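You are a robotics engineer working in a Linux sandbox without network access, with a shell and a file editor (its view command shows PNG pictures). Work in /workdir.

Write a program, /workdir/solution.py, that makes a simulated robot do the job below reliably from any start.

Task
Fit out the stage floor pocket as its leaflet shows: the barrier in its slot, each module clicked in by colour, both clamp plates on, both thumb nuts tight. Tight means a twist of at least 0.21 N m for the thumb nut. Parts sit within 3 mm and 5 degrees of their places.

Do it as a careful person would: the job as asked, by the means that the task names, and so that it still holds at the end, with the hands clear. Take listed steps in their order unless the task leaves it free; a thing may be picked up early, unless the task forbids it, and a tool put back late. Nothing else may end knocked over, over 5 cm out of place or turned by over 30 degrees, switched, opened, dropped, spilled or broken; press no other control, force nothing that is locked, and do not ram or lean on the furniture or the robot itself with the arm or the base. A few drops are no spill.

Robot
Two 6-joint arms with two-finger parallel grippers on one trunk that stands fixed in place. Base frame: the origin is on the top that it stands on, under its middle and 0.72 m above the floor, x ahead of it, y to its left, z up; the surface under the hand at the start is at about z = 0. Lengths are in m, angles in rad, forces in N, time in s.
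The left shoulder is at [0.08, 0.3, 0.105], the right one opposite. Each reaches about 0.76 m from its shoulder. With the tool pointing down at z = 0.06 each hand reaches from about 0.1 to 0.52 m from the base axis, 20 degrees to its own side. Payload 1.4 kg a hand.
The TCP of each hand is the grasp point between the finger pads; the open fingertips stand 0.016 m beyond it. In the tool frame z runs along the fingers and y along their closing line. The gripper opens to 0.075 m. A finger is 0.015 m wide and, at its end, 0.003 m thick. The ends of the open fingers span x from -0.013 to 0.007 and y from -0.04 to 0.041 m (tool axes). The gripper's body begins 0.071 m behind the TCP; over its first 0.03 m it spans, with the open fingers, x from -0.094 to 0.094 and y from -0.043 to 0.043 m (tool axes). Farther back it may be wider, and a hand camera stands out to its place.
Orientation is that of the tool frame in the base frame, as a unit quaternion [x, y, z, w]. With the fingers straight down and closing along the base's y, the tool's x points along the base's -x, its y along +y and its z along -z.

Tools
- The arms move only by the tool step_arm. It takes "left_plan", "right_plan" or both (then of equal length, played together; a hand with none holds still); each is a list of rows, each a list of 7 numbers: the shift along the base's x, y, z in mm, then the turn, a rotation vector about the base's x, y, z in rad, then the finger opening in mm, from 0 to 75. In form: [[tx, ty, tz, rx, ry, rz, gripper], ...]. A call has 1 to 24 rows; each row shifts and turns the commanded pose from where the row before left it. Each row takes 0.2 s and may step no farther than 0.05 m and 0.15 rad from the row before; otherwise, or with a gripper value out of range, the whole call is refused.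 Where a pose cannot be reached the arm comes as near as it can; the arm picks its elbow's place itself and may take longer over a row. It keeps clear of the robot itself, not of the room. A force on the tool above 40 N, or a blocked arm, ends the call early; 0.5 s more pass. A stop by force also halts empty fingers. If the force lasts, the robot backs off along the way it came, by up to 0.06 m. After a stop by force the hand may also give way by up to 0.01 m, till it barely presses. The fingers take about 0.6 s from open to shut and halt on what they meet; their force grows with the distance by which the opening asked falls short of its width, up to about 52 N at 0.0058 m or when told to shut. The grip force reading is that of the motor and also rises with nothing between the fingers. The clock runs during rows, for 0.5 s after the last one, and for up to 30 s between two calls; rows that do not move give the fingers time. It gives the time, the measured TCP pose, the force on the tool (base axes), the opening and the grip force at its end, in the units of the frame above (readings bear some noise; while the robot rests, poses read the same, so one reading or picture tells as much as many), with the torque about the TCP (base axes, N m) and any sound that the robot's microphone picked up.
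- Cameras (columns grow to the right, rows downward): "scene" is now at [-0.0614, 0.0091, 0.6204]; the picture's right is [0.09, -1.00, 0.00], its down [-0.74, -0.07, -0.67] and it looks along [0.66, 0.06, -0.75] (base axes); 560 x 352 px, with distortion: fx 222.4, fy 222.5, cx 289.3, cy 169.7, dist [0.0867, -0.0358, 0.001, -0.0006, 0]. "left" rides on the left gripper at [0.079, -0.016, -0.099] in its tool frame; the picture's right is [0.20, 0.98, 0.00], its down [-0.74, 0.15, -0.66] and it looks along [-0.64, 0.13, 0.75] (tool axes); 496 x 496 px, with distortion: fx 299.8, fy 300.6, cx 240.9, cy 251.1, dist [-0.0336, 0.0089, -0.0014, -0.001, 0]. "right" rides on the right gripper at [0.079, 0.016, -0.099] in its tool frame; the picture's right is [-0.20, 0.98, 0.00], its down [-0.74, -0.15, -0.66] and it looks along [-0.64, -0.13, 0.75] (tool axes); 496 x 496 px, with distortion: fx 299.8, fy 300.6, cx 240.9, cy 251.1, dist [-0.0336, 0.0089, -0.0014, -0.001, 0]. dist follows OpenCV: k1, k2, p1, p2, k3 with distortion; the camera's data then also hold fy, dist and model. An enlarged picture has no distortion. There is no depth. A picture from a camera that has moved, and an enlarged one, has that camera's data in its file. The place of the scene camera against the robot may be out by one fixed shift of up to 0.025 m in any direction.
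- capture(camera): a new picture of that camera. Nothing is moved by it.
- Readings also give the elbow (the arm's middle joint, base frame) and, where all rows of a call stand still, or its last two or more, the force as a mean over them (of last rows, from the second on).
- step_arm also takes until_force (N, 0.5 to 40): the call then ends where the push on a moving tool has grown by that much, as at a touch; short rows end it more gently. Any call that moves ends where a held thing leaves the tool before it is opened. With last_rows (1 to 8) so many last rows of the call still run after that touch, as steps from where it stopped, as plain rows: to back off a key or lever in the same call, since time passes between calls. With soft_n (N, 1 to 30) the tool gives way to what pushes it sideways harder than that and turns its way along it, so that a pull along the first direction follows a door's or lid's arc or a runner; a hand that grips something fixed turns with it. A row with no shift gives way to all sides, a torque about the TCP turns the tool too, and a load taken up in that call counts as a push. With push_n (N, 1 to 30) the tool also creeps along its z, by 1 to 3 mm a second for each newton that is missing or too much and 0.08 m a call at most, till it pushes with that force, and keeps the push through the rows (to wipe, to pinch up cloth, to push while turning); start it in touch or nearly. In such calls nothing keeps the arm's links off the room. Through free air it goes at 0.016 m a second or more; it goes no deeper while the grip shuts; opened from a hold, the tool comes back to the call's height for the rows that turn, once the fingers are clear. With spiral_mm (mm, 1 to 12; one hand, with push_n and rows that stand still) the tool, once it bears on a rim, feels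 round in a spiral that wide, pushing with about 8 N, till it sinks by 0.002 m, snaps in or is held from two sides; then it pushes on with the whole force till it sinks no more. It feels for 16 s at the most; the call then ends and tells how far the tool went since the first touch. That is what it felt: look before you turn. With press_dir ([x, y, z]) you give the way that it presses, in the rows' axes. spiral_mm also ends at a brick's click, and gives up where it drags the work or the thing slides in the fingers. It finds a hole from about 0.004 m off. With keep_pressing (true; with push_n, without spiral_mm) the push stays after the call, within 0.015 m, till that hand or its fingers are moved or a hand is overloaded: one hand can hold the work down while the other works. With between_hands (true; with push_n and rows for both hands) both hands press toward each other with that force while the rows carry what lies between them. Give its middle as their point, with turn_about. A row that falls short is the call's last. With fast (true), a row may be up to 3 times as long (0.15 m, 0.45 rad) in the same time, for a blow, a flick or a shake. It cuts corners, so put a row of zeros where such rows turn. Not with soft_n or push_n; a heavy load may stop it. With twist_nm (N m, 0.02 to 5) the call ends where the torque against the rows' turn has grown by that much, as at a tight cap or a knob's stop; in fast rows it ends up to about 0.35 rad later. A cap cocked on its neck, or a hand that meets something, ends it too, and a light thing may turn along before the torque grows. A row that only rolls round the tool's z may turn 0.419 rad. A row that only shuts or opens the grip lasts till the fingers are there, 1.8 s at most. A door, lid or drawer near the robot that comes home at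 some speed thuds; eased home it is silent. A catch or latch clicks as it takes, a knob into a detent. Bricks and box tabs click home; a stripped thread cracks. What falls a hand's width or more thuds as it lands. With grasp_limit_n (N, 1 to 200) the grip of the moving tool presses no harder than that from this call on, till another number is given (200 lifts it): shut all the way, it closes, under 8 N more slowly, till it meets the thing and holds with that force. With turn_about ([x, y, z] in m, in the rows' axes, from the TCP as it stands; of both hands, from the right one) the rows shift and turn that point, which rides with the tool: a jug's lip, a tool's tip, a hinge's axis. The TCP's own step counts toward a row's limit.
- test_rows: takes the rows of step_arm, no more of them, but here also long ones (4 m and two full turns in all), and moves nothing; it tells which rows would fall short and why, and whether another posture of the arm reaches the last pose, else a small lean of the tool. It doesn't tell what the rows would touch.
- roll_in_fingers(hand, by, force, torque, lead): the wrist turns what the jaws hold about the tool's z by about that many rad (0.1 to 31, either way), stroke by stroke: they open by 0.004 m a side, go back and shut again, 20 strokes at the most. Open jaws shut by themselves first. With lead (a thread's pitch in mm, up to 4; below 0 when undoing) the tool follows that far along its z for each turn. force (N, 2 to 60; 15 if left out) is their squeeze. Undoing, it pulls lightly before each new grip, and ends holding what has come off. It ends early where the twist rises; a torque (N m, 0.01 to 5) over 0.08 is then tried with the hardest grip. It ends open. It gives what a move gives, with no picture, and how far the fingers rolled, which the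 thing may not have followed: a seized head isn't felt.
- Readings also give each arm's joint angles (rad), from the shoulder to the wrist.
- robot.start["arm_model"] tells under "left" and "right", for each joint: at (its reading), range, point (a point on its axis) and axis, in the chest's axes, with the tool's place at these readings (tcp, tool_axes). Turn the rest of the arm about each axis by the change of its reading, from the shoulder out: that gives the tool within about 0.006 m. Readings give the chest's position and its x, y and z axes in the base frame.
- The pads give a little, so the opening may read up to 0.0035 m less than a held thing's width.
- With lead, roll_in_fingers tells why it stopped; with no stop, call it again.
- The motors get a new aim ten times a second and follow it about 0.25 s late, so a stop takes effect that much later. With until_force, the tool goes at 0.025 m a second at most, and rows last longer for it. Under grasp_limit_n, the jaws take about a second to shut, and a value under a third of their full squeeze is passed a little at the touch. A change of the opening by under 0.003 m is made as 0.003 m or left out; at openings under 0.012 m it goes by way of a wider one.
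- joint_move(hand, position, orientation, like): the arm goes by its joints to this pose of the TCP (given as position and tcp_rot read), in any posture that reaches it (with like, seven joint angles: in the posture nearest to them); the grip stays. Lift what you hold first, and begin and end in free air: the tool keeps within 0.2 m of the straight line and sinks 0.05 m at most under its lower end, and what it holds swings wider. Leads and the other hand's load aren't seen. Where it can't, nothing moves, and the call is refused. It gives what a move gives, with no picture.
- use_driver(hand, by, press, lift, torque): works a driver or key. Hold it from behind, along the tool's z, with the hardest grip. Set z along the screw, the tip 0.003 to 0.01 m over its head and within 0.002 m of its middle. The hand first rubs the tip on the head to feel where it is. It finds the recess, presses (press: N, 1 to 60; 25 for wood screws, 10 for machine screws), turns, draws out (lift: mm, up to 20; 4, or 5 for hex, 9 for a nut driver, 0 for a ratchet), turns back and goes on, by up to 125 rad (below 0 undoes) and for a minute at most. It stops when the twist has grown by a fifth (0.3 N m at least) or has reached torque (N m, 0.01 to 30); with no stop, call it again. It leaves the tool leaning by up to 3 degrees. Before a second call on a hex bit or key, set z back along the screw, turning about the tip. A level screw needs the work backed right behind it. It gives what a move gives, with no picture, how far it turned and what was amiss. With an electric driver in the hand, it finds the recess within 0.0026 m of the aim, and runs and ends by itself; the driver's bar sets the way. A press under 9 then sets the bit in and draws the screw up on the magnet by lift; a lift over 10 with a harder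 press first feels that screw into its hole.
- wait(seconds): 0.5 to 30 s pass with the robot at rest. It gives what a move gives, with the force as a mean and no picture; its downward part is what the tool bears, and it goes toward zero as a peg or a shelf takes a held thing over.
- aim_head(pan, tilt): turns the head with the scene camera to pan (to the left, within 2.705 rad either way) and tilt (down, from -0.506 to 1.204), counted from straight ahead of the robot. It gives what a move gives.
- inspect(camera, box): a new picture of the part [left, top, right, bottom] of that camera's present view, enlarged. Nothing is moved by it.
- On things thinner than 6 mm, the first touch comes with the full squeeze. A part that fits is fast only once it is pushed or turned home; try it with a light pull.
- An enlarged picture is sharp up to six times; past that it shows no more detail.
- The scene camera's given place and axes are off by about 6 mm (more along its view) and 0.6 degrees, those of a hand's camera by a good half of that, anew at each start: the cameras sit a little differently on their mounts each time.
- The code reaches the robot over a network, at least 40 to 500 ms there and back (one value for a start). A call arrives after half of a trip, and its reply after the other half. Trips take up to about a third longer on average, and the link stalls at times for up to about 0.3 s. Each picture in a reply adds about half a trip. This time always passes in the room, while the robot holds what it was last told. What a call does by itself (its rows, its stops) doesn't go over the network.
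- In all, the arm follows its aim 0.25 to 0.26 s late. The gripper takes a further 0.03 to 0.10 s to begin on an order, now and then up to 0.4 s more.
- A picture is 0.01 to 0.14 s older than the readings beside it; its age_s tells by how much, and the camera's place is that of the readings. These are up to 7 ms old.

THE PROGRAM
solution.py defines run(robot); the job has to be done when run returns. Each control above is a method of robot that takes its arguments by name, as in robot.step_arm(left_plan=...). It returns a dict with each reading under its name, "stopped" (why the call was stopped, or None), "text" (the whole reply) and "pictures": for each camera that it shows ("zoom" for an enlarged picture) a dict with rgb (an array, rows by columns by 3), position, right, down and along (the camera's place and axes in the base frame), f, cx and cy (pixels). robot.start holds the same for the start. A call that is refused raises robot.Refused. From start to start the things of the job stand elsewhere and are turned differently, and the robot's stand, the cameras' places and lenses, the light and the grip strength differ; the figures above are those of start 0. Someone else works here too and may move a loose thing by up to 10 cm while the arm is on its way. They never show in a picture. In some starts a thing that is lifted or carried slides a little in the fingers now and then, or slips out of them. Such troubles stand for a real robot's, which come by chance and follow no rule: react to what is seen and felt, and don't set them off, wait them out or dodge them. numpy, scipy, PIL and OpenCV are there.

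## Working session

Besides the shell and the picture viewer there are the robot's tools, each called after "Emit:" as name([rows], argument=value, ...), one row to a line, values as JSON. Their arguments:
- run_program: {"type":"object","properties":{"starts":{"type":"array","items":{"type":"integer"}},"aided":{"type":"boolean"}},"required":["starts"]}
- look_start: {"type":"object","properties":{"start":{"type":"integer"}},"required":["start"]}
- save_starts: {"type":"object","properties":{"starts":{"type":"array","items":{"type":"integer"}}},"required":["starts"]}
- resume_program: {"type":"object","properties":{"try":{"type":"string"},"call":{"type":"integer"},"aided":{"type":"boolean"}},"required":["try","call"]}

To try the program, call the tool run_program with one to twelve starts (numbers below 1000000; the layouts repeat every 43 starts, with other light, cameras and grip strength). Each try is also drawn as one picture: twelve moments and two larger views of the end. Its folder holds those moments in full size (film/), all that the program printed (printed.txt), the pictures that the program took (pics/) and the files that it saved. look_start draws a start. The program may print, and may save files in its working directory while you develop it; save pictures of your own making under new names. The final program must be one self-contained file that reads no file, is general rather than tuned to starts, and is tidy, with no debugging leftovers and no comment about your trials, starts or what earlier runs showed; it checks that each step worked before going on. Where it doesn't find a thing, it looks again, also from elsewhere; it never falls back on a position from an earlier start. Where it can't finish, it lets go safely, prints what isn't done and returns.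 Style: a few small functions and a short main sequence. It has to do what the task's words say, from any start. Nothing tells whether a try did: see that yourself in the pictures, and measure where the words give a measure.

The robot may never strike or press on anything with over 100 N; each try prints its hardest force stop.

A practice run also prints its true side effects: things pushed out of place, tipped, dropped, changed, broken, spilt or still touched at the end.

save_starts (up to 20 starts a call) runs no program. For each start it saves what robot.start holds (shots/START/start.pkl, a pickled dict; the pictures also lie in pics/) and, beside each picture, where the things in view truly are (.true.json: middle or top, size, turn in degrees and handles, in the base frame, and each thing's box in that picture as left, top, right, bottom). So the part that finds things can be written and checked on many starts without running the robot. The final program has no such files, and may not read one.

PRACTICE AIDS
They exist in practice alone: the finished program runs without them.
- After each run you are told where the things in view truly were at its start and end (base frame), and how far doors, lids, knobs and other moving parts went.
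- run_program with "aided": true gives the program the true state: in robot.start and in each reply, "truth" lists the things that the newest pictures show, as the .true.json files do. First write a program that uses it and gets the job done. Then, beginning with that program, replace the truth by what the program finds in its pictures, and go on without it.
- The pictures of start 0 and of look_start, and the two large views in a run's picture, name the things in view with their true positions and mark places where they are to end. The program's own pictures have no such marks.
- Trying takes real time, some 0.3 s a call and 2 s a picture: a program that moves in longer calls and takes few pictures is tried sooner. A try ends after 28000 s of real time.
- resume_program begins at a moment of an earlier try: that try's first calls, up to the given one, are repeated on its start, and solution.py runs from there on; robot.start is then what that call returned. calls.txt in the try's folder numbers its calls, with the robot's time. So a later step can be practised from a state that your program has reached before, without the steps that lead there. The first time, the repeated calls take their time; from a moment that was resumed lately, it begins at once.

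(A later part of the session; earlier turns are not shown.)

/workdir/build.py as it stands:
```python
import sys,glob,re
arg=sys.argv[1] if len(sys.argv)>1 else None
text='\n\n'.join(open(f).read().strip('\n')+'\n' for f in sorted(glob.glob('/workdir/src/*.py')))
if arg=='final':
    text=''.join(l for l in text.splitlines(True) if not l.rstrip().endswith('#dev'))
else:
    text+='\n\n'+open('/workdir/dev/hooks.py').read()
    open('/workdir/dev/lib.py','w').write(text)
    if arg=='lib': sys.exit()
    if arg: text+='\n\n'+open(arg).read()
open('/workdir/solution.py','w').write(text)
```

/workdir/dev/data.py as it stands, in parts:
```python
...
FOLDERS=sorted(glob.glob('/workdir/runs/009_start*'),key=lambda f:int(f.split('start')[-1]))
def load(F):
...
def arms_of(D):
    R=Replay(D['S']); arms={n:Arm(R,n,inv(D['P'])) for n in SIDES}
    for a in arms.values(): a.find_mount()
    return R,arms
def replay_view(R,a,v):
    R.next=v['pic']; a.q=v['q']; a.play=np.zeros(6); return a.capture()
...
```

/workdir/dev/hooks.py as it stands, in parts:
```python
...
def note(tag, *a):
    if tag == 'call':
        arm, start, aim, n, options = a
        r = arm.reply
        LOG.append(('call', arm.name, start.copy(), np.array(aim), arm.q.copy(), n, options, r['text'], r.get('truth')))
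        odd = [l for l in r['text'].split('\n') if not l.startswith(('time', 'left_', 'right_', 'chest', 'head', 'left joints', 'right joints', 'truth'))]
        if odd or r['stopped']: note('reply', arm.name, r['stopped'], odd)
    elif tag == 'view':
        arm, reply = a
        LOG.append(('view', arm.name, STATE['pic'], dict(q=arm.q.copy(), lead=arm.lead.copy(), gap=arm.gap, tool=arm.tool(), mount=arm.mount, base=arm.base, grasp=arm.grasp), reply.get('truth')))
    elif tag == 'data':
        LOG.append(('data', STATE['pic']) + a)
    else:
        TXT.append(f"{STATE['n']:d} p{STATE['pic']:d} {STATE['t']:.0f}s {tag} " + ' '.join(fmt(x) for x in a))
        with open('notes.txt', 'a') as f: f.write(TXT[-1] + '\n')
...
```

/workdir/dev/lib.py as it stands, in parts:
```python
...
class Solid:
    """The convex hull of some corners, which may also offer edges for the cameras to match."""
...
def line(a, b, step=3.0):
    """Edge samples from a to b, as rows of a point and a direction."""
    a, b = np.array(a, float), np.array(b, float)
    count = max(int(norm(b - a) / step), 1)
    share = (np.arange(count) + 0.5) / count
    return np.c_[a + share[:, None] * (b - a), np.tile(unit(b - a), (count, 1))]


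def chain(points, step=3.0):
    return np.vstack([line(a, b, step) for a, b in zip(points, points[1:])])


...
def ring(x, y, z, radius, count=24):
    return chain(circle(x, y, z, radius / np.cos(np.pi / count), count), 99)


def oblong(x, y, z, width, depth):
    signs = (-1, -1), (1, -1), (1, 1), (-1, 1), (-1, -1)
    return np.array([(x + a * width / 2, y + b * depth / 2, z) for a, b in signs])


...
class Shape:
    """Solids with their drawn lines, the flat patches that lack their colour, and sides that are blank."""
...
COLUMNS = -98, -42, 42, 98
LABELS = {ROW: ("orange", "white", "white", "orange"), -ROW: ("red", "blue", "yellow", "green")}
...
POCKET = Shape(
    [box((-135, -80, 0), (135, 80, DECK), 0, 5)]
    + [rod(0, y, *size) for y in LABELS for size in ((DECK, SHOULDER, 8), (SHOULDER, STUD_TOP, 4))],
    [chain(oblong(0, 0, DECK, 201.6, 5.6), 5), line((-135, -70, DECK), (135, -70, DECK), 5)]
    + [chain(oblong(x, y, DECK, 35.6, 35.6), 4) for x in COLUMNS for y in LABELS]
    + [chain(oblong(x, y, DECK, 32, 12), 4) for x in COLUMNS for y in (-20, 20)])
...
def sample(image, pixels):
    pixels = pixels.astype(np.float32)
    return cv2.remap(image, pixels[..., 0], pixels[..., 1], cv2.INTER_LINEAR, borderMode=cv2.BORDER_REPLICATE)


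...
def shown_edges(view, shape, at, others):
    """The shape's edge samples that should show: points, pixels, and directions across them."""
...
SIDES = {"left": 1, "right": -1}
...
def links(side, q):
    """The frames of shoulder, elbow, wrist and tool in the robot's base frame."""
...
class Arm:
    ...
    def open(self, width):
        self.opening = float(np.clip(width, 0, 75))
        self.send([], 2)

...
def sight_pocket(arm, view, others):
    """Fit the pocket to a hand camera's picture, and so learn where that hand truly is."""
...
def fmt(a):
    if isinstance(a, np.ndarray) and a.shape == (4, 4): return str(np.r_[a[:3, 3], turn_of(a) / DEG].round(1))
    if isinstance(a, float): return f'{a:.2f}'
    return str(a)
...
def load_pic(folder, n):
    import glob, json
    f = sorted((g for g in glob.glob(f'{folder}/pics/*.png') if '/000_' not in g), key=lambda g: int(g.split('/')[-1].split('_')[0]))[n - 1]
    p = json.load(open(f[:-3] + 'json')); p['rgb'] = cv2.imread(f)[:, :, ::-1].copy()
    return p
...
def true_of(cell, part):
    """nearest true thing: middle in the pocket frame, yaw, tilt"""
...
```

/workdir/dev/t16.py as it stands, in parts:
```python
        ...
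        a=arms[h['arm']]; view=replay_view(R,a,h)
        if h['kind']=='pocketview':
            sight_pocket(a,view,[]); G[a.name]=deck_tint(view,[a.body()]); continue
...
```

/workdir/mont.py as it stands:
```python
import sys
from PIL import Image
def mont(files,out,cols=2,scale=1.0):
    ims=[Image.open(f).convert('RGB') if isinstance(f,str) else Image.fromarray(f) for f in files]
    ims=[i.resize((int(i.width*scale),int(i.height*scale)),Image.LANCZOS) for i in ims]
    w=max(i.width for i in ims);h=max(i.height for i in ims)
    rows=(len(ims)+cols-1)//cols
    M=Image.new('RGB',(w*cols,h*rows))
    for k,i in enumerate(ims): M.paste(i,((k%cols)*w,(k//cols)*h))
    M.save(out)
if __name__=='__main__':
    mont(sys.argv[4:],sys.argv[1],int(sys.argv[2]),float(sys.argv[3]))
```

```bash
cd /workdir && cut -c1-260 runs/010_start0/notes.txt | grep -v " found \| route "
```

```text
3 p2 1s mount left 0.9794752 [ 3.19  0.24 -4.03  0.    0.   -0.  ]
4 p3 1s mount right 0.9929578 [ 3.68 -2.25 -3.71 -0.    0.    0.  ]
19 p13 17s overview 9 0.9579658 [  1.2  -3.9 -13.   -0.2   0.1  -0.2]
22 p14 37s pocket left 0.9458128 609 [ -9.05   8.58 -10.88   4.22   0.45  -1.3 ]
24 p15 41s pocket left 0.9638775 831 [ 1.8   0.12  0.34 -0.3   0.15 -0.23]
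27 p16 48s pocket left 0.93987185 661 [-3.18  0.02  0.04  0.23 -0.14  0.07]
32 p17 66s pocket right 0.8921011 731 [-19.53   6.19  -2.99  -1.01  -2.27  -6.27]
34 p18 69s pocket right 0.93600017 733 [ 2.34  2.64 -2.46 -0.01 -0.17  0.1 ]
37 p19 76s pocket right 0.9507243 712 [-1.6  -1.26 -0.78  0.12  0.61  0.21]
37 p19 76s CHECKPOINT cal
37 p19 76s plan orange module 2 [(np.int64(0), np.int64(10), np.float64(0.0))]
42 p20 93s spot orange module 0.78830564 0.97105694 145 [-1.69 -0.62 -2.51 -0.07  0.23 -0.1 ]
44 p21 95s spot orange module 0.7991756 0.97202796 143 [-1.14 -0.67 -0.41 -0.22  0.43  0.32]
45 p21 96s at grip [-0.05 -0.78 -0.46 -0.19  0.04 -0.05]
46 p21 98s closed 33.10 34.00 51.80
48 p22 100s grasp orange module 0.952 125 33.10 [ 0.4  -0.17 -0.45 -0.37  0.    0.11]
48 p22 100s CHECKPOINT held1
51 p23 108s pocket left 0.942492 313 [-1.47  0.16  0.24  0.01 -0.11  0.07]
51 p23 108s grasp orange module 0.88 125 33.10 [ 0.21  0.26 -0.17 -0.4  -0.06 -0.19]
51 p23 108s ALIGN high [-2.24  0.66 47.14 -0.38  0.7   0.4 ] true [-2.  1. 50.  0.  1.] est mid [-1.96  0.81 47.13]
53 p24 110s pocket left 0.9204152 289 [-0.26  0.79 -0.47  0.03 -0.07  0.17]
53 p24 110s grasp orange module 0.9032258 124 33.10 [ 0.19  0.08 -0.21 -0.11  0.03  0.05]
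53 p24 110s ALIGN low0 [ 0.15  1.38 23.52 -0.09  0.05  0.26] true [ 0.  2. 26.  0.  0.] est mid [ 0.17  1.41 23.52]
55 p25 112s pocket left 0.9116608 283 [-0.    0.38  0.41  0.05 -0.02 -0.03]
55 p25 112s grasp orange module 0.91935486 124 33.10 [-0.2  -0.01  0.45  0.09  0.12  0.05]
55 p25 112s ALIGN down [ 0.38  2.78 20.61  0.86 -0.23 -0.1 ] true [ 0.  3. 24.  0.  1.] est mid [ 0.29  2.43 20.61]
56 p25 129s reply left None ['the left tool went since the first touch: [-0.0005, 0.0002, -0.0005]']
56 p25 129s after spiral [-2.31  4.12 20.4   3.67 -1.29 -0.85] [0.39 1.1  5.5 ]
57 p26 129s pocket left 0.91785717 280 [ 2.31 -1.17  0.25 -0.03 -0.26 -0.33]
57 p26 129s grasp orange module 0.928 125 33.10 [-0.13 -0.05 -0.16  0.1  -0.32 -0.02]
57 p26 129s ALIGN spiral [ 1.    4.34 20.19  3.72 -1.3  -1.15] true [ 0.  3. 23. -1.  4.] est mid [ 0.46  2.85 20.14]
58 p26 132s after push 8 [ 0.5   3.34 20.3   3.75 -1.49 -1.23] [ 0.79  1.6  11.2 ]
59 p26 134s after push 15 [ 0.67  3.63 19.87  4.32 -1.92 -1.19] [-0.6 -0.  15.8]
60 p26 136s after push 22 [ 0.49  3.9  19.5   5.35 -2.3  -1.21] [-1.19 -2.01 21.7 ]
61 p26 138s after push 28 [ 1.64  1.26 14.32  5.28 -2.85 -1.56] [-2.28 -3.71 26.2 ]
62 p27 138s pocket left 0.88235295 272 [-0.59  0.95  5.78  0.71 -0.11  0.13]
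62 p27 138s grasp orange module 0.912 125 33.10 [-0.33  0.03 -0.03 -0.04 -0.53  0.16]
62 p27 138s ALIGN pushed [ 1.22  4.8  19.8   5.92 -2.45 -1.51] true [ 0.  3. 23. -1.  7.] est mid [ 0.2   2.44 19.66]
63 p27 140s rest [-0.05 -0.22  0.28 -0.12 -0.08 -0.27] [-2.88 -4.01 26.3 ]
66 p28 143s END [-99.  40.  60.   0.  23.]
66 p28 143s plan white module 7 [(np.int64(0), np.int64(11), np.float64(0.2))]
69 p29 154s spot white module 0.815428 0.914752 143 [-3.33  0.54 -0.28  1.05 -0.77  2.63]
71 p30 155s spot white module 0.7449725 0.8661734 141 [ 0.13 -0.83 -0.49 -0.53  1.12  0.02]
72 p30 156s at grip [-0.75 -0.63 -4.86  0.12 -0.63  0.36]
73 p30 158s closed 33.10 34.00 52.70
75 p31 160s grasp white module 0.8911423 93 33.10 [-1.58 -0.43  0.43  0.05  0.85 -0.66]
75 p31 160s CHECKPOINT held2
77 p32 163s pocket left 0.90654206 428 [ 1.31  0.03 -1.88 -0.59  0.24 -0.04]
77 p32 163s grasp white module 0.81 100 33.10 [-0.29 -0.13 -0.66 -0.33 -2.59 -0.52]
77 p32 163s ALIGN high [-2.31  1.16 49.78  1.73 -2.66  0.64] true [-2.  1. 52. -0.  2.] est mid [-3.37  0.46 49.75]
79 p33 165s pocket left 0.89348 398 [-0.5   0.79  0.08  0.02  0.    0.07]
79 p33 165s grasp white module 0.81904763 105 33.10 [ 3.18 -1.45 -1.22  2.11  3.07  1.63]
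79 p33 165s ALIGN low0 [-6.98 -0.78 25.83 -2.16  3.33 -1.39] true [-3.  1. 27. -0.  2.] est mid [-5.63  0.07 25.77]
81 p34 166s pocket left 0.8915344 378 [ 1.51 -0.16  0.28  0.02  0.34 -0.3 ]
81 p34 166s grasp white module 0.70052993 107 33.10 [ 1.73 -1.55 -0.04  2.41  2.23  1.7 ]
81 p34 166s ALIGN low1 [-4.28 -3.38 21.36 -2.86  3.48 -2.09] true [ 1. -1. 23.  1.  1.] est mid [-2.86 -2.26 21.29]
83 p35 168s pocket left 0.8918206 379 [ 0.1  -0.07 -0.04 -0.07 -0.   -0.05]
83 p35 168s grasp white module 0.81495494 100 33.10 [-4.93  2.12  1.25 -3.18 -5.23 -2.11]
83 p35 168s ALIGN low2 [ 9.77  2.82 26.11  3.31 -6.    2.32] true [ 9.  2. 29.  3.  6.] est mid [ 7.39  1.44 25.95]
86 p36 172s pocket left 0.89115 384 [-1.47  0.12  0.01 -0.03 -0.36  0.52]
86 p36 172s grasp white module 0.85197043 101 33.10 [ 3.28  0.68  0.15 -1.23  4.37 -0.96]
86 p36 172s ALIGN down [-3.95  3.53 20.97  2.23  4.04  1.5 ] true [ 0.  3. 24.  1.  3.] est mid [-2.32  2.66 20.9 ]
87 p36 189s reply left None ['the left tool went since the first touch: [-0.0004, -0.001, -0.0007]']
87 p36 189s after spiral [-2.46  4.31 20.48  5.38  4.25  0.68] [ 1.98  4.81 10.6 ]
88 p37 189s pocket left 0.85926586 363 [ 0.06  0.49  0.1   0.22  0.12 -0.06]
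88 p37 189s grasp white module 0.81 100 33.10 [-3.65 -0.09  0.76  0.34 -4.11 -0.11]
88 p37 189s ALIGN spiral [ 0.57  5.17 19.99  5.28  0.21  0.56] true [ 1.  3. 23. -0.  6.] est mid [ 0.66  3.05 19.89]
89 p37 191s after push 8 [ 1.1   5.02 20.37  5.28  0.21  0.47] [0.68 3.5  9.7 ]
90 p37 194s after push 15 [ 0.82  4.75 19.26  6.04 -0.04  0.47] [ 0.59  2.3  15.3 ]
91 p37 196s after push 22 [ 1.01  4.75 18.57  6.82 -0.41  0.47] [-1.4  -0.61 21.3 ]
92 p37 198s after push 28 [ 0.25  3.06 14.59  7.06 -0.53  0.47] [-2.58 -4.11 26.6 ]
93 p38 198s pocket left 0.8250853 363 [-0.17  0.86  3.48  0.61 -0.41  0.03]
93 p38 198s grasp white module 0.71354216 93 33.10 [ 1.96  0.3  -0.27 -0.2   2.34  0.66]
93 p38 198s ALIGN pushed [-1.32  5.6  18.94  8.07  1.38  0.16] true [ 1.  3. 22. -0.  8.] est mid [-0.76  2.37 18.71]
94 p38 199s rest [ 0.04  0.1  -0.17  0.13  0.02 -0.04] [-2.28 -3.61 26.3 ]
95 p38 200s reply left stopped in row 1 (left hand): the force on the tool passed its limit at 84 N (the readings are from after the stop); the commanded pose is now the measured one ['stops so far: 1, the hardest at 84 N', 'stopped in row 1 (left hand): the f
96 p38 202s reply left None ['stops so far: 1, the hardest at 84 N']
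97 p39 202s END [-42.  43.  55.  -0.  56.]
97 p39 202s plan white module 98 [(np.int64(0), np.int64(65), np.float64(2.6)), (np.int64(0), np.int64(1), np.float64(1.7))]
98 p39 208s reply left None ['stops so far: 1, the hardest at 84 N']
99 p40 208s detect 0.55047077 [np.float32(0.54)]
99 p40 208s spot white module 0.55047077 0.8071549 143 [ 0.21  6.91  2.22  0.71 -1.79  0.68]
100 p40 211s reply left None ['stops so far: 1, the hardest at 84 N']
101 p41 211s detect 0.5013087 [np.float32(0.5), np.float32(0.01)]
101 p41 211s spot white module 0.5013087 0.75 112 [-0.78  0.97 -0.1  -0.04 -0.43  0.48]
102 p41 214s reply left None ['stops so far: 1, the hardest at 84 N']
102 p41 214s at grip [ 0.47 -1.11  0.06  0.08 -0.1   0.  ]
103 p41 215s reply left None ['stops so far: 1, the hardest at 84 N']
103 p41 215s closed 33.10 34.00 52.00
104 p41 217s reply left None ['stops so far: 1, the hardest at 84 N']
105 p42 217s grasp white module 0.75987047 94 33.10 [-0.08 -0.12  3.   -0.62  3.28  0.31]
106 p42 223s reply left None ['stops so far: 1, the hardest at 84 N']
107 p42 225s reply left None ['stops so far: 1, the hardest at 84 N']
108 p43 225s grasp white module 0.71663886 110 33.10 [ 0.29 -0.31 -0.37  0.9  -0.14 -0.41]
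109 p43 229s reply left None ['stops so far: 1, the hardest at 84 N']
109 p43 229s laid [ 2.07  4.33  1.29  2.23 -0.27 -0.24]
110 p43 230s reply left None ['stops so far: 1, the hardest at 84 N']
111 p43 231s reply left None ['stops so far: 1, the hardest at 84 N']
112 p43 233s reply left None ['stops so far: 1, the hardest at 84 N']
112 p43 233s plan white module 2 [(np.int64(0), np.int64(1), np.float64(0.8))]
113 p43 238s reply left None ['stops so far: 1, the hardest at 84 N']
114 p44 238s spot white module 0.7634101 0.8472222 144 [ 1.74  0.95  1.96  0.38 -1.76  0.28]
115 p44 240s reply left None ['stops so far: 1, the hardest at 84 N']
116 p45 240s spot white module 0.79272676 0.9110685 117 [ 1.43  0.25 -0.91  0.05 -0.88 -0.44]
117 p45 242s reply left None ['stops so far: 1, the hardest at 84 N']
117 p45 242s at grip [-0.51 -0.38 -0.95 -0.08 -0.06  0.01]
118 p45 243s reply left None ['stops so far: 1, the hardest at 84 N']
118 p45 243s closed 33.10 34.00 52.10
119 p45 245s reply left None ['stops so far: 1, the hardest at 84 N']
120 p46 245s grasp white module 0.8854167 96 33.10 [-1.71 -0.4   0.63 -0.01 -0.78 -0.19]
120 p46 245s CHECKPOINT held3
121 p46 250s reply left None ['stops so far: 1, the hardest at 84 N']
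122 p47 250s pocket left 0.40736544 325 [-0.58  1.   -4.9  -0.16 -0.01 -0.37]
122 p47 250s grasp white module 0.8785975 102 33.10 [ 0.77 -0.46  0.08  0.75  2.53  0.06]
122 p47 250s ALIGN high [ 1.41  4.43 55.8  -0.06 -2.21  0.  ] true [ 1.  0. 53. -0.  2.] est mid [ 0.52  4.45 55.78]
123 p47 252s reply left None ['stops so far: 1, the hardest at 84 N']
124 p48 252s pocket left 0.41419706 332 [-1.39  3.3  -5.14 -0.14  0.09  0.  ]
124 p48 252s grasp white module 0.74287313 106 33.10 [ 2.77 -0.06 -0.11 -0.15  3.66 -0.58]
124 p48 252s ALIGN low0 [-0.88 -0.69 26.29 -3.47  0.27  1.1 ] true [-2.  0. 24. -0.  1.] est mid [-0.79  0.7  26.25]
125 p48 254s reply left None ['stops so far: 1, the hardest at 84 N']
126 p49 254s pocket left 0.39815935 317 [-0.88  3.54 -3.9  -0.15  0.13  0.13]
126 p49 254s grasp white module 0.5979381 97 33.10 [ 2.22 -1.02 -1.66  0.95  2.91 -2.1 ]
126 p49 254s ALIGN down [ 0.54 -3.25 27.15 -2.1  -1.65  1.81] true [-2. -1. 25. -0.  4.] est mid [-0.14 -2.42 27.12]
127 p49 271s reply left None ['the left tool went since the first touch: [-0.0008, -0.0004, 0.0001]', 'stops so far: 1, the hardest at 84 N']
127 p49 271s after spiral [-0.92 -2.36 27.25  0.   -1.64  0.04] [ 2.79  2.61 12.7 ]
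128 p50 271s pocket left 0.38617545 286 [ 0.58  2.68 -3.42 -0.06  0.28 -0.16]
128 p50 271s grasp white module 0.7193883 107 33.10 [ 1.15 -0.9  -0.69  1.45  1.32 -0.72]
128 p50 271s ALIGN spiral [ 0.09 -3.5  27.32 -1.35 -3.13  0.34] true [-1. -2. 25. -3.  6.] est mid [-1.16 -2.96 27.28]
129 p50 273s reply left None ['stops so far: 1, the hardest at 84 N']
129 p50 273s after push 8 [ 1.09 -2.63 24.35 -1.22 -3.48  0.46] [1.  0.5 6.3]
130 p50 276s reply left None ['stops so far: 1, the hardest at 84 N']
130 p50 276s after push 15 [ 1.09 -2.81 23.63 -0.65 -3.85  0.42] [ 1.9   0.81 15.3 ]
131 p50 278s reply left None ['stops so far: 1, the hardest at 84 N']
131 p50 278s after push 22 [ 1.03 -2.68 22.72  0.48 -4.36  0.36] [ 0.61 -2.7  20.7 ]
132 p50 280s reply left None ['stops so far: 1, the hardest at 84 N']
132 p50 280s after push 28 [ 0.8  -2.68 21.49  1.47 -4.55  0.29] [-1.07 -6.21 25.9 ]
133 p51 280s pocket left 0.46246427 260 [ 0.37 -0.47 -1.83 -0.06 -0.47  0.05]
133 p51 280s grasp white module 0.6682437 104 33.10 [-4.06  0.97  1.72 -0.25 -3.14  2.97]
133 p51 280s ALIGN pushed [ 0.01  1.72 21.03  4.64 -3.42 -2.44] true [ 0. -1. 22. -3.  9.] est mid [-1.4  -0.1  20.91]
134 p51 281s reply left None ['stops so far: 1, the hardest at 84 N']
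134 p51 281s rest [-0.02 -0.01 -0.02 -0.04 -0.03 -0.07] [-1.07 -5.11 26.7 ]
135 p51 282s reply left stopped in row 1 (left hand): the force on the tool passed its limit at 80 N (the readings are from after the stop); the commanded pose is now the measured one ['stops so far: 2, the hardest at 84 N', 'stopped in row 1 (left hand): the 
136 p51 284s reply left None ['stops so far: 2, the hardest at 84 N']
137 p52 284s END [42. 42. 55. -0. 43.]
```

```bash
cd /workdir && sed -i "s/'right joints', 'truth'))\]/'right joints', 'truth', 'stops so far'))]/" dev/hooks.py && for s in 3 5; do echo START $s; sed -i "s/'stops so far[^']*'//" runs/010_start$s/notes.txt; grep "ALIGN\|after\|END\|laid\|reply\|rest" runs/010_start$s/notes.txt | grep -v "None \[\]" | sed 's/est mid.*//; s/  */ /g' | cut -c1-170; done
```

```text
START 3
49 p20 124s laid [-0.72 -0.1 -4.32 -0.1 -0.09 -0. ]
64 p24 155s laid [-7.1 2.06 -1.43 0.69 1.84 0.27]
77 p28 178s ALIGN high [ 1.94 1.34 45.62 1.1 -0.51 0.44] true [ 2. 1. 48. 0. 2.] 
79 p29 180s ALIGN low0 [-2.07 -2.87 29.63 -0.86 0.77 -0.83] true [-1. -3. 32. -1. 1.] 
81 p30 182s ALIGN low1 [-0.5 -1.02 24.22 -0.45 0.49 -0.09] true [ 1. -1. 27. 0. 1.] 
83 p31 185s ALIGN down [ 1.36 -0.11 13.09 0.7 -1.8 0.44] true [ 0. -1. 16. 0. 1.] 
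84 p31 188s after push 8 [ 1.84 0.89 6.88 1.46 -2.27 0.51] [4. 4. 7.1]
85 p31 191s after push 15 [ 1.66 1.27 3.89 2.53 -3.02 0.54] [ 2.7 1.9 13.4]
86 p31 193s after push 22 [ 2. 1.18 0.97 3.44 -3.69 0.55] [ 2.3 1.5 20.2]
87 p31 196s after push 28 [ 1.32 0.61 -1.33 4.06 -4.11 0.57] [ 0.7 -1.9 25.5]
88 p32 196s ALIGN pushed [ 9.67 0.58 3.78 3.74 -14.64 0.01] true [-1. -1. 7. 0. 5.] 
89 p32 198s rest [ 0.02 0.08 -0.14 -0.06 0.06 0. ] [ 1.3 -1.1 25.6]
90 p32 199s reply left stopped in row 1 (left hand): the force on the tool passed its limit at 76 N (the readings are from after the stop); the commanded pose is now the 
92 p33 201s END [-99. 45. 50. 0. 3.]
108 p37 253s reply right None ["right hand out of reach, approached as far as the arm can: row 6 (row 6: the arm would meet the robot's body; short by 0.004 m and 0.0 rad
108 p37 253s laid [-0.72 -2.95 22.98 -3.91 1.03 -0.67]
129 p42 313s ALIGN high [-16.41 4.96 33.73 -2.15 -2.49 -0.01] true [-18. 6. 37. -0. 2.] 
131 p43 315s ALIGN low0 [-4.33 0.11 29.55 0.14 0.11 0.2 ] true [-3. 0. 32. -0. 2.] 
133 p44 317s ALIGN low1 [ 0.76 1.33 30.25 0.32 -0.19 -0.17] true [ 2. 1. 32. -0. 2.] 
135 p45 320s ALIGN down [ 2.73 -0.74 12.84 -0.06 -2.06 0.26] true [ 1. -1. 16. -0. 2.] 
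136 p45 324s after push 8 [ 2.64 0.15 6.02 0.39 -2.14 0.34] [2.6 5.4 7.6]
137 p45 326s after push 15 [ 2.89 0.39 3.24 1.7 -3.05 0.51] [ 1.5 3.2 13.1]
138 p45 329s after push 22 [ 3.11 0.52 0.8 2.76 -3.82 0.35] [-1.1 1.7 20.3]
139 p45 331s after push 28 [ 2.94 0.62 -1.36 3.43 -4.28 0.06] [-2.9 -0.5 25.6]
140 p46 331s ALIGN pushed [ 5.28 0.16 3.18 3.12 -6.32 -1.15] true [ 0. -1. 8. -0. 4.] 
141 p46 333s rest [ 0.02 0.03 -0.01 -0.15 0.04 -0.05] [-1.6 -1.8 25.5]
142 p46 334s reply left stopped in row 1 (left hand): the force on the tool passed its limit at 59 N (the readings are from after the stop); the commanded pose is now the
144 p47 336s END [-42. 45. 50. -0. 2.]
157 p51 367s ALIGN high [ 1.98 6.79 57.64 2.81 0.01 0.48] true [ 2. 6. 61. 1. 3.] 
159 p52 370s ALIGN low0 [ 1.26 1.27 23.73 -0.32 -0.56 -0.41] true [ 1. 2. 27. -0. 1.] 
161 p53 372s ALIGN down [ 0.76 2. 20.52 0.48 0.3 0.14] true [ 1. 2. 24. -0. 1.] 
162 p53 390s reply right None ['the right tool went since the first touch: [0.0002, -0.0008, -0.0006]', ]
162 p53 390s after spiral [ 1.23 5.06 19.74 3.73 3. 2.21] [-4. 2.2 11. ]
163 p54 390s ALIGN spiral [-1.09 4.5 20.67 3.8 3.43 2.83] true [ 0. 3. 24. 3. 6.] 
164 p54 393s after push 8 [-0.83 4.6 20.39 3.82 3.39 2.8 ] [-3.3 1.9 9.7]
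165 p54 396s after push 15 [-0.92 4.78 20.09 4.58 3.92 2.78] [-2.8 0.4 14.8]
166 p54 398s after push 22 [-0.94 4.76 19.31 5.45 4.52 2.8 ] [-0.9 -3.7 21.1]
167 p54 400s after push 28 [-0.97 4.58 16.95 6.1 4.94 2.93] [ 1.4 -6.8 26.2]
168 p55 400s ALIGN pushed [-1.6 3.34 17.58 2.64 5.58 3.54] true [ 1. 3. 24. 3. 9.] 
169 p55 403s rest [-0.01 -0.02 0.12 -0.15 0. -0.07] [ 1.4 -7.3 25.6]
170 p55 404s reply right stopped in row 1 (right hand): the force on the tool passed its limit at 82 N (the readings are from after the stop); the commanded pose is now t
172 p56 406s END [42. 42. 55. -0. 45.]
START 5
47 p20 117s ALIGN high [-4.89 5.44 43.8 0.39 1.16 0.1 ] true [-4. 5. 47. -0. 1.] 
49 p21 120s ALIGN low0 [-3.21 -0.84 20.27 -0.48 1.11 0.28] true [-3. -1. 24. -0. 1.] 
51 p22 122s ALIGN low1 [ 1.14 0.56 26.19 -0.2 0.13 -0.26] true [ 1. 1. 30. -0. 0.] 
53 p23 124s ALIGN down [ 1.24 -0.42 14.11 0.75 -0.89 0.35] true [ 1. -1. 18. -0. 1.] 
54 p23 128s after push 8 [ 0.61 0.81 8.56 1.77 -1.33 0.44] [2.65 4.97 5.1 ]
55 p23 130s after push 15 [ 1.17 1.02 3.59 3.11 -2.2 0.52] [ 1.23 3.19 13. ]
56 p23 132s after push 22 [ 1.25 1.42 1.67 4.24 -2.74 0.26] [-0.59 1.01 19.9 ]
57 p23 135s after push 28 [ 1.24 1.23 0.12 4.74 -3.07 0.36] [-2.29 0.82 26.3 ]
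58 p24 135s ALIGN pushed [ 0.39 1.03 4.25 4.79 -2.62 0.83] true [-1. -1. 8. -0. 5.] 
59 p24 137s rest [-0.04 0.1 -0.1 -0.04 0.08 0.07] [-2.61 -1.07 26.7 ]
60 p24 138s reply left stopped in row 2 (left hand): the force on the tool passed its limit at 67 N (the readings are from after the stop); the commanded pose is now the 
62 p25 140s END [-99. 45. 51. -0. 4.]
73 p29 164s laid [-0.35 6.16 17.22 2.56 -0.9 0.07]
88 p33 195s laid [ 4.5 4.11 -1.47 1.14 -1.49 -0.29]
103 p37 225s ALIGN high [ 8.14 0.52 40.63 -1.32 0.53 -0.05] true [ 8. 1. 44. 0. 1.] 
105 p38 227s ALIGN low0 [ 1.4 -5.78 21.09 -0.61 1.21 -0.81] true [ 3. -6. 24. -1. 1.] 
107 p39 229s ALIGN low1 [ 2.57 2.83 24.62 -0.2 -1.6 -0.29] true [ 2. 3. 28. 0. 2.] 
109 p40 231s ALIGN low2 [-1.37 2.11 25.08 -0.41 -0.69 -0.23] true [-2. 2. 28. 0. 1.] 
112 p41 235s ALIGN down [-3.3 -3.49 21.41 0.23 1.13 -0.38] true [-2. -3. 25. 0. 2.] 
113 p41 249s reply left stopped in row 4 (left hand): it sank and bears again, or is held from two sides; the commanded pose is now the measured one ['the left tool went 
113 p41 249s after spiral [-1.57 0.11 4.75 -0.19 0.56 0.81] [ 0.9 -0.01 1.5 ]
114 p42 249s ALIGN spiral [ 0.07 -0.59 6.23 0.14 -3.64 1.23] true [0. 0. 9. 1. 2.] 
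115 p42 252s after push 8 [-0.09 -0.23 5.46 0.35 -3.8 1.31] [2.03 2.78 8.7 ]
116 p42 254s after push 15 [ 0.07 0.23 4.3 1.3 -4.37 1.1 ] [ 0.22 1.9 13.8 ]
117 p42 257s after push 22 [ 0.1 0.5 2.95 2.3 -4.96 0.68] [-1.92 -1.48 19.8 ]
118 p42 259s after push 28 [ 0.46 0.68 1.48 3.12 -5.44 0.23] [-3.73 -3.36 26.9 ]
119 p43 259s ALIGN pushed [ 2.67 0.98 4.53 4.67 -6.72 0.68] true [-1. -1. 8. 0. 5.] 
120 p43 261s rest [-0.02 0.17 -0.23 0.08 0.05 -0.03] [-5.02 -2.35 26.2 ]
121 p43 262s reply left stopped in row 1 (left hand): the force on the tool passed its limit at 55 N (the readings are from after the stop); the commanded pose is now the
123 p44 264s END [-43. 45. 50. 0. 3.]
137 p48 301s ALIGN high [ 1.67 -2.73 34.87 -2.02 -1.41 0.15] true [ 0. -1. 37. -0. 0.] 
139 p49 303s ALIGN low0 [-1.21 0.96 26.38 -0.66 -0. 0.8 ] true [-2. 2. 29. -0. 3.] 
141 p50 306s ALIGN down [ 0.31 -3.39 17.35 -2.27 3.39 1.2 ] true [ 1. -1. 18. -1. 3.] 
142 p50 320s reply right stopped in row 4 (right hand): it sank and bears again, or is held from two sides; the commanded pose is now the measured one ['the right tool we
142 p50 320s after spiral [ 1.23 -2.55 8.16 -0.57 3.72 1.79] [-1.49 1.02 0.8 ]
143 p51 320s ALIGN spiral [ 0.02 -3.04 9.19 -0.44 3.72 1.9 ] true [ 1. -1. 10. -0. 5.] 
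144 p51 323s after push 8 [ 0.6 -2.47 8.13 -0.1 3.85 1.96] [-1.96 4.22 9.8 ]
145 p51 325s after push 15 [ 0.78 -2.01 6.74 0.83 4.49 2.13] [-1.86 3.62 14.3 ]
146 p51 328s after push 22 [ 0.16 -1.66 5.48 1.72 5.17 2.19] [-1.77 3.32 21.2 ]
147 p51 330s after push 28 [-0.12 -1.4 4.04 2.35 5.64 2.23] [ 1.01 0.59 24.8 ]
148 p52 330s ALIGN pushed [-0.63 -1.89 8.17 2.5 5.83 2.28] true [ 1. -1. 9. -0. 6.] 
149 p52 332s rest [-0.1 0.11 -0.11 -0.04 0.07 -0.09] [ 1.5 -0.12 25.5 ]
150 p52 334s reply right None ["right hand out of reach, approached as far as the arm can: row 1 (row 1: the arm can't take that pose from this posture; short by 0.0 m an
152 p53 336s END [43. 45. 52. -0. 6.]
```

```bash
cd /workdir && python3 - <<'EOF'
import sys;sys.path[:0]=['dev','.']
from lib import *
from mont import mont
ims=[load_pic('runs/010_start0',k)['rgb'] for k in (24,25,27,28)]+[load_pic('runs/010_start3',k)['rgb'] for k in (30,31)]
mont(ims,'pics/m.png',3,1.0)
EOF
```

```text
(no output)
```

View /workdir/pics/m.png

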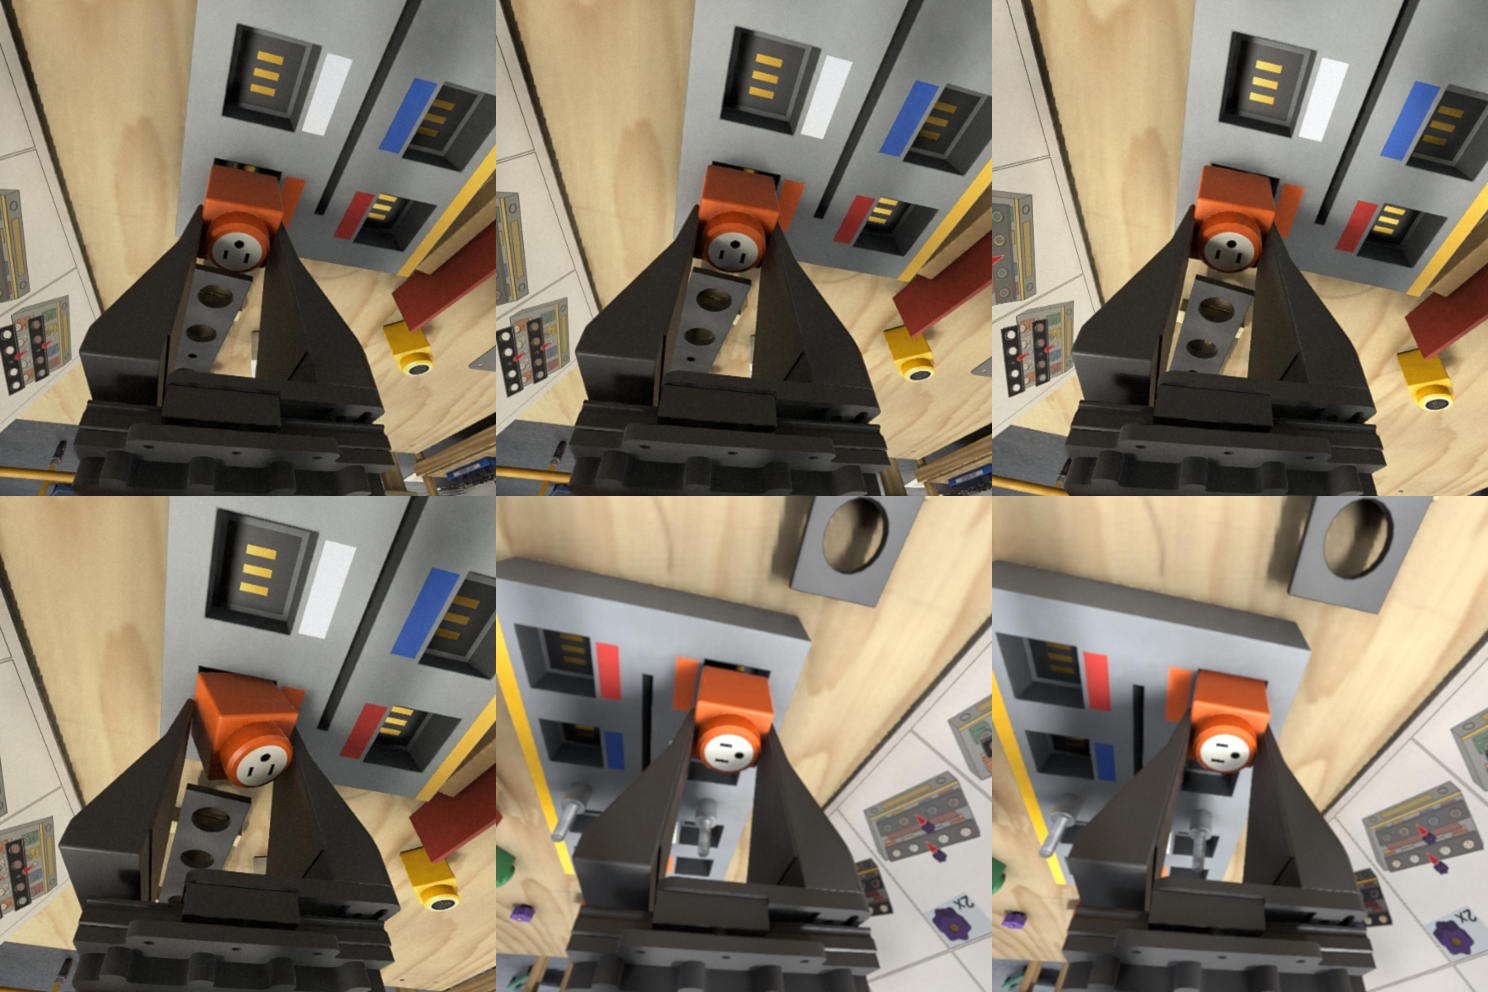

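```bash
cd /workdir
cat > dev/t18.py <<'EOF'
import sys;sys.path[:0]=['/workdir/dev','/workdir']
from data import *
from mont import mont
V=[]
for F in FOLDERS[:8]:
    D=load(F); R,arms=arms_of(D)
    for v in D['views']:
        if v['kind']=='pocketview':
            a=arms[v['arm']]; view=replay_view(R,a,v)
            if sight_pocket(a,view,[]): V.append((view,a.body()))
print(len(V))
def score(edges):
    tot=0;n=0
    for view,body in V:
        S=Shape(POCKET.solids[:1],[edges]); S.solids=[Solid([(0,0,-50),(1,0,-50),(0,1,-50),(0,0,-51)])]
        p,px,ac=shown_edges(view,S,np.eye(4),[body])
        if len(p)<3: continue
        tone=np.sqrt(view.rgb+4)
        g=norm(sample(tone,(px+.7*ac)[None])-sample(tone,(px-.7*ac)[None]),axis=2)[0]
        tot+=np.minimum(g,2).sum(); n+=len(g)
    return tot/max(n,1)
print('bottom',[(z,round(score(np.vstack([line((-135,-80,z),(135,-80,z))])),2)) for z in np.arange(-7,4,1.)])
print('stud top',[(z,round(score(np.vstack([ring(0,y,z,4,12) for y in (46,-46)])),2)) for z in np.arange(78,91,1.)])
print('collar',[(z,round(score(np.vstack([ring(0,y,z,8,16) for y in (46,-46)])),2)) for z in np.arange(50,63,1.)])
for w in 35.6,34,33,32,31,30,29,28:
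    print(w,' '.join(f"{z:.0f}:{score(np.vstack([chain(oblong(x,y,z,w,w),4) for x in COLUMNS for y in LABELS])):.2f}" for z in np.arange(14,39,1.)))
EOF
python3 build.py lib; python3 dev/t18.py | sed 's/np.float64//g; s/np.float32//g'
python3 - <<'EOF'
import sys;sys.path[:0]=['dev','.']
from lib import *
from mont import mont
ims=[cv2.resize(load_pic('runs/010_start0',28)['rgb'][0:160,180:340],None,fx=4,fy=4,interpolation=cv2.INTER_CUBIC),cv2.resize(load_pic('runs/010_start3',33)['rgb'][120:280,160:320],None,fx=4,fy=4,interpolation=cv2.INTER_CUBIC)]
mont(ims,'pics/m.png',2,1.0)
EOF
```

```text
48
bottom [((-7.0), (0.44)), ((-6.0), (0.49)), ((-5.0), (0.55)), ((-4.0), (0.63)), ((-3.0), (0.7)), ((-2.0), (0.74)), ((-1.0), (0.73)), ((0.0), (0.7)), ((1.0), (0.69)), ((2.0), (0.74)), ((3.0), (0.83))]
stud top [((78.0), (1.03)), ((79.0), (0.99)), ((80.0), (1.0)), ((81.0), (1.14)), ((82.0), (1.22)), ((83.0), (1.27)), ((84.0), (1.1)), ((85.0), (0.74)), ((86.0), (0.55)), ((87.0), (0.61)), ((88.0), (0.66)), ((89.0), (0.68)), ((90.0), (0.66))]
collar [((50.0), (0.6)), ((51.0), (0.56)), ((52.0), (0.54)), ((53.0), (0.59)), ((54.0), (0.8)), ((55.0), (1.19)), ((56.0), (1.34)), ((57.0), (1.27)), ((58.0), (1.05)), ((59.0), (0.78)), ((60.0), (0.67)), ((61.0), (0.64)), ((62.0), (0.61))]
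35.6 14:0.52 15:0.52 16:0.53 17:0.54 18:0.56 19:0.61 20:0.69 21:0.71 22:0.69 23:0.62 24:0.58 25:0.56 26:0.55 27:0.53 28:0.50 29:0.48 30:0.48 31:0.49 32:0.51 33:0.56 34:0.64 35:0.78 36:1.04 37:1.46 38:1.80
34 14:0.56 15:0.55 16:0.54 17:0.55 18:0.56 19:0.58 20:0.67 21:0.77 22:0.81 23:0.78 24:0.69 25:0.63 26:0.58 27:0.55 28:0.52 29:0.51 30:0.50 31:0.51 32:0.54 33:0.59 34:0.69 35:0.83 36:1.03 37:1.32 38:1.68
33 14:0.58 15:0.57 16:0.56 17:0.58 18:0.61 19:0.61 20:0.62 21:0.75 22:0.82 23:0.82 24:0.74 25:0.66 26:0.61 27:0.57 28:0.55 29:0.54 30:0.55 31:0.57 32:0.60 33:0.67 34:0.77 35:0.90 36:1.03 37:1.19 38:1.40
32 14:0.59 15:0.59 16:0.59 17:0.61 18:0.66 19:0.68 20:0.65 21:0.68 22:0.78 23:0.81 24:0.77 25:0.68 26:0.63 27:0.60 28:0.58 29:0.58 30:0.58 31:0.61 32:0.66 33:0.74 34:0.84 35:0.93 36:1.00 37:1.07 38:1.14
31 14:0.61 15:0.61 16:0.62 17:0.63 18:0.68 19:0.73 20:0.74 21:0.70 22:0.74 23:0.78 24:0.78 25:0.71 26:0.65 27:0.62 28:0.60 29:0.61 30:0.63 31:0.67 32:0.72 33:0.79 34:0.86 35:0.91 36:0.95 37:0.95 38:0.95
30 14:0.62 15:0.64 16:0.65 17:0.66 18:0.69 19:0.74 20:0.78 21:0.76 22:0.74 23:0.76 24:0.76 25:0.72 26:0.67 27:0.64 28:0.63 29:0.64 30:0.67 31:0.71 32:0.75 33:0.80 34:0.84 35:0.87 36:0.89 37:0.86 38:0.82
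29 14:0.64 15:0.66 16:0.68 17:0.69 18:0.70 19:0.72 20:0.76 21:0.76 22:0.73 23:0.74 24:0.74 25:0.72 26:0.68 27:0.65 28:0.65 29:0.67 30:0.69 31:0.72 32:0.75 33:0.78 34:0.80 35:0.82 36:0.82 37:0.77 38:0.72
28 14:0.65 15:0.68 16:0.71 17:0.72 18:0.72 19:0.71 20:0.70 21:0.70 22:0.69 23:0.69 24:0.72 25:0.72 26:0.68 27:0.65 28:0.65 29:0.68 30:0.71 31:0.73 32:0.75 33:0.77 34:0.78 35:0.79 36:0.76 37:0.71 38:0.65
```

View /workdir/pics/m.png

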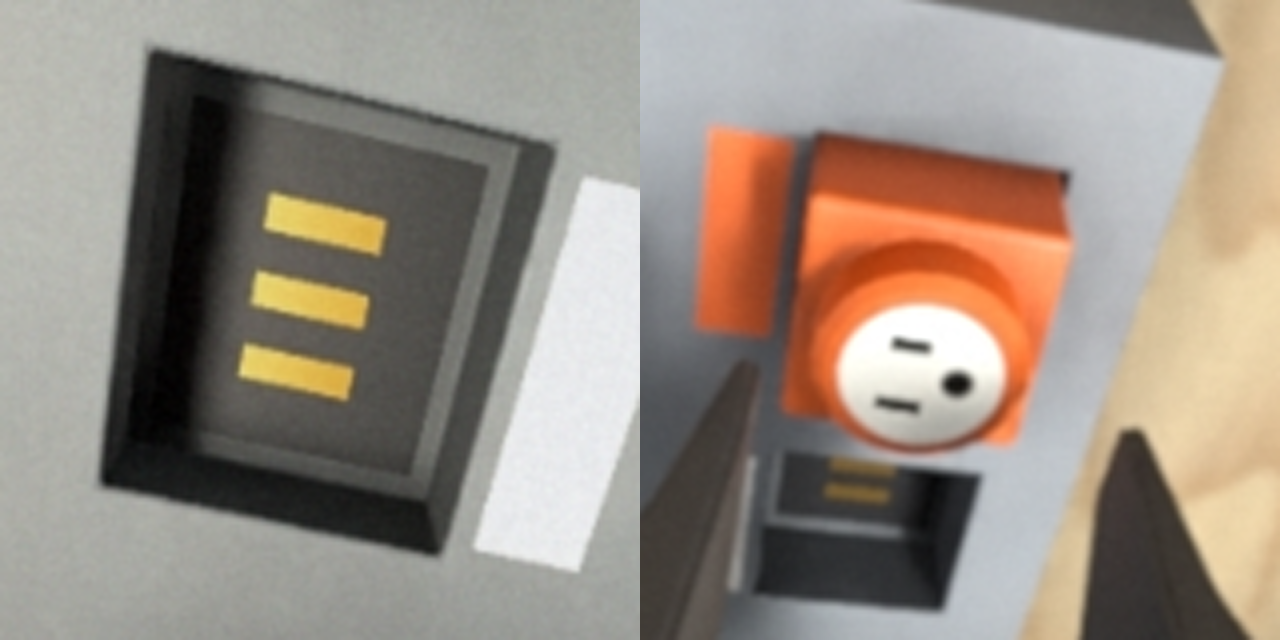

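```bash
cd /workdir && python3 - <<'EOF'
import sys;sys.path[:0]=['dev','.']
from lib import *
for s in 0,3,5:
    L=pickle.load(open(f'runs/010_start{s}/log.pkl','rb'))
    for e in L:
        if e[0]=='call' and ('reach' in e[7] or 'sound' in e[7].lower() or 'click' in e[7]):
            side=SIDES[e[1]]
            print(s,e[1],'start',e[2],'aim',e[3],'q',e[4],'tool',fmt(links(side,e[3])[-1]),[l for l in e[7].split('\n') if 'reach' in l or 'sound' in l.lower()])
EOF
grep -n "plan\|laid\|spot\|at grip\|grasp" runs/010_start5/notes.txt | sed 's/np.int64//g; s/np.float64//g; s/  */ /g' | sed -n 12,32p | cut -c1-170
```

```text
3 right start [ 1.77  0.81  1.13  1.38  2.18 -1.33] aim [ 1.8   0.92  1.22  1.25  2.27 -1.3 ] q [ 1.78  0.83  1.15  1.34  2.19 -1.33] tool [103.7 135.9  18.2 165.    3.8  63.3] ["right hand out of reach, approached as far as the arm can: row 6 (row 6: the arm would meet the robot's body; short by 0.004 m and 0.0 rad)"]
5 right start [ 0.66  0.54  1.35  0.98  1.45 -0.94] aim [ 0.66  0.54  1.35  0.98  1.45 -0.94] q [ 0.66  0.53  1.35  0.99  1.45 -0.94] tool [ 422.9  -38.5   69.7 -118.1  113.2    6.4] ["right hand out of reach, approached as far as the arm can: row 1 (row 1: the arm can't take that pose from this posture; short by 0.0 m and 0.07 rad)"]
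69:64 p26 146s spot white module 0.8102313 0.8656064 149 [-7.47 4.26 -0.89 0.72 0.29 0.61]
71:66 p27 148s spot white module 0.71487963 0.90825266 146 [ 0.2 0.58 -0.97 -0.14 -0.03 -0.1 ]
73:67 p27 150s at grip [-0.43 -1.76 -1.11 -0.09 0.07 -0.02]
77:70 p28 155s grasp white module 0.8688429 100 32.90 [-1.21 -0.39 0.92 0.35 0.08 0.32]
80:72 p29 160s grasp white module 0.9576705 100 32.90 [ 0.03 0.03 0.27 0.1 -0.73 0.26]
82:73 p29 164s laid [-0.35 6.16 17.22 2.56 -0.9 0.07]
86:76 p29 169s plan white module 36 [((0), (36), (2.4)), ((0), (8), (1.7))]
89:78 p30 173s spot white module 0.77990514 0.8280785 126 [ 2.07 -6.31 0.89 1.03 0.45 -8.26]
91:80 p31 176s spot white module 0.81306434 0.91525424 118 [-0.36 -1.06 1.11 -0.81 -0.36 -0.11]
93:81 p31 178s at grip [-0.08 -0.38 2.47 0.37 -0.16 -0.38]
97:84 p32 181s grasp white module 0.90031254 91 33.30 [-0.57 0.12 0.8 -1.18 0.23 -0.11]
101:87 p33 190s grasp white module 0.9456522 92 33.30 [ 0.12 0.14 -0.07 -0.62 0.65 -0.27]
103:88 p33 195s laid [ 4.5 4.11 -1.47 1.14 -1.49 -0.29]
107:91 p33 200s plan white module 6 [((0), (13), (0.9))]
111:94 p34 207s spot white module 0.7845819 0.9186163 118 [ 4.68 4.42 -0.79 0.6 0.62 -1.28]
113:96 p35 210s spot white module 0.74675596 0.92206824 116 [-0.39 0.32 -0.65 -0.28 -0.52 -0.18]
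115:97 p35 212s at grip [ 0.66 0.09 -1.4 0.17 0.12 0.23]
119:100 p36 217s grasp white module 0.9016264 95 32.90 [ 0.95 -0.25 -0.71 -0.07 0.27 0.41]
125:103 p37 225s grasp white module 0.7937543 95 32.90 [-0.33 -0.21 0.25 0.31 0.08 -0.58]
129:105 p38 227s grasp white module 0.7854431 95 32.90 [ 1.02 0.21 -0.85 -0.4 0.79 0.04]
133:107 p39 229s grasp white module 0.79026425 95 32.90 [-1.12 -0.43 0.63 0.72 -1.05 0.06]
```

```bash
cd /workdir && python3 - <<'EOF'
import sys;sys.path[:0]=['dev','.']
from lib import *
from mont import mont
ims=[load_pic('runs/010_start5',k)['rgb'] for k in (26,27,28,29,30,31,32,33)]
mont(ims,'pics/m.png',4,0.7)
EOF
```

```text
(no output)
```

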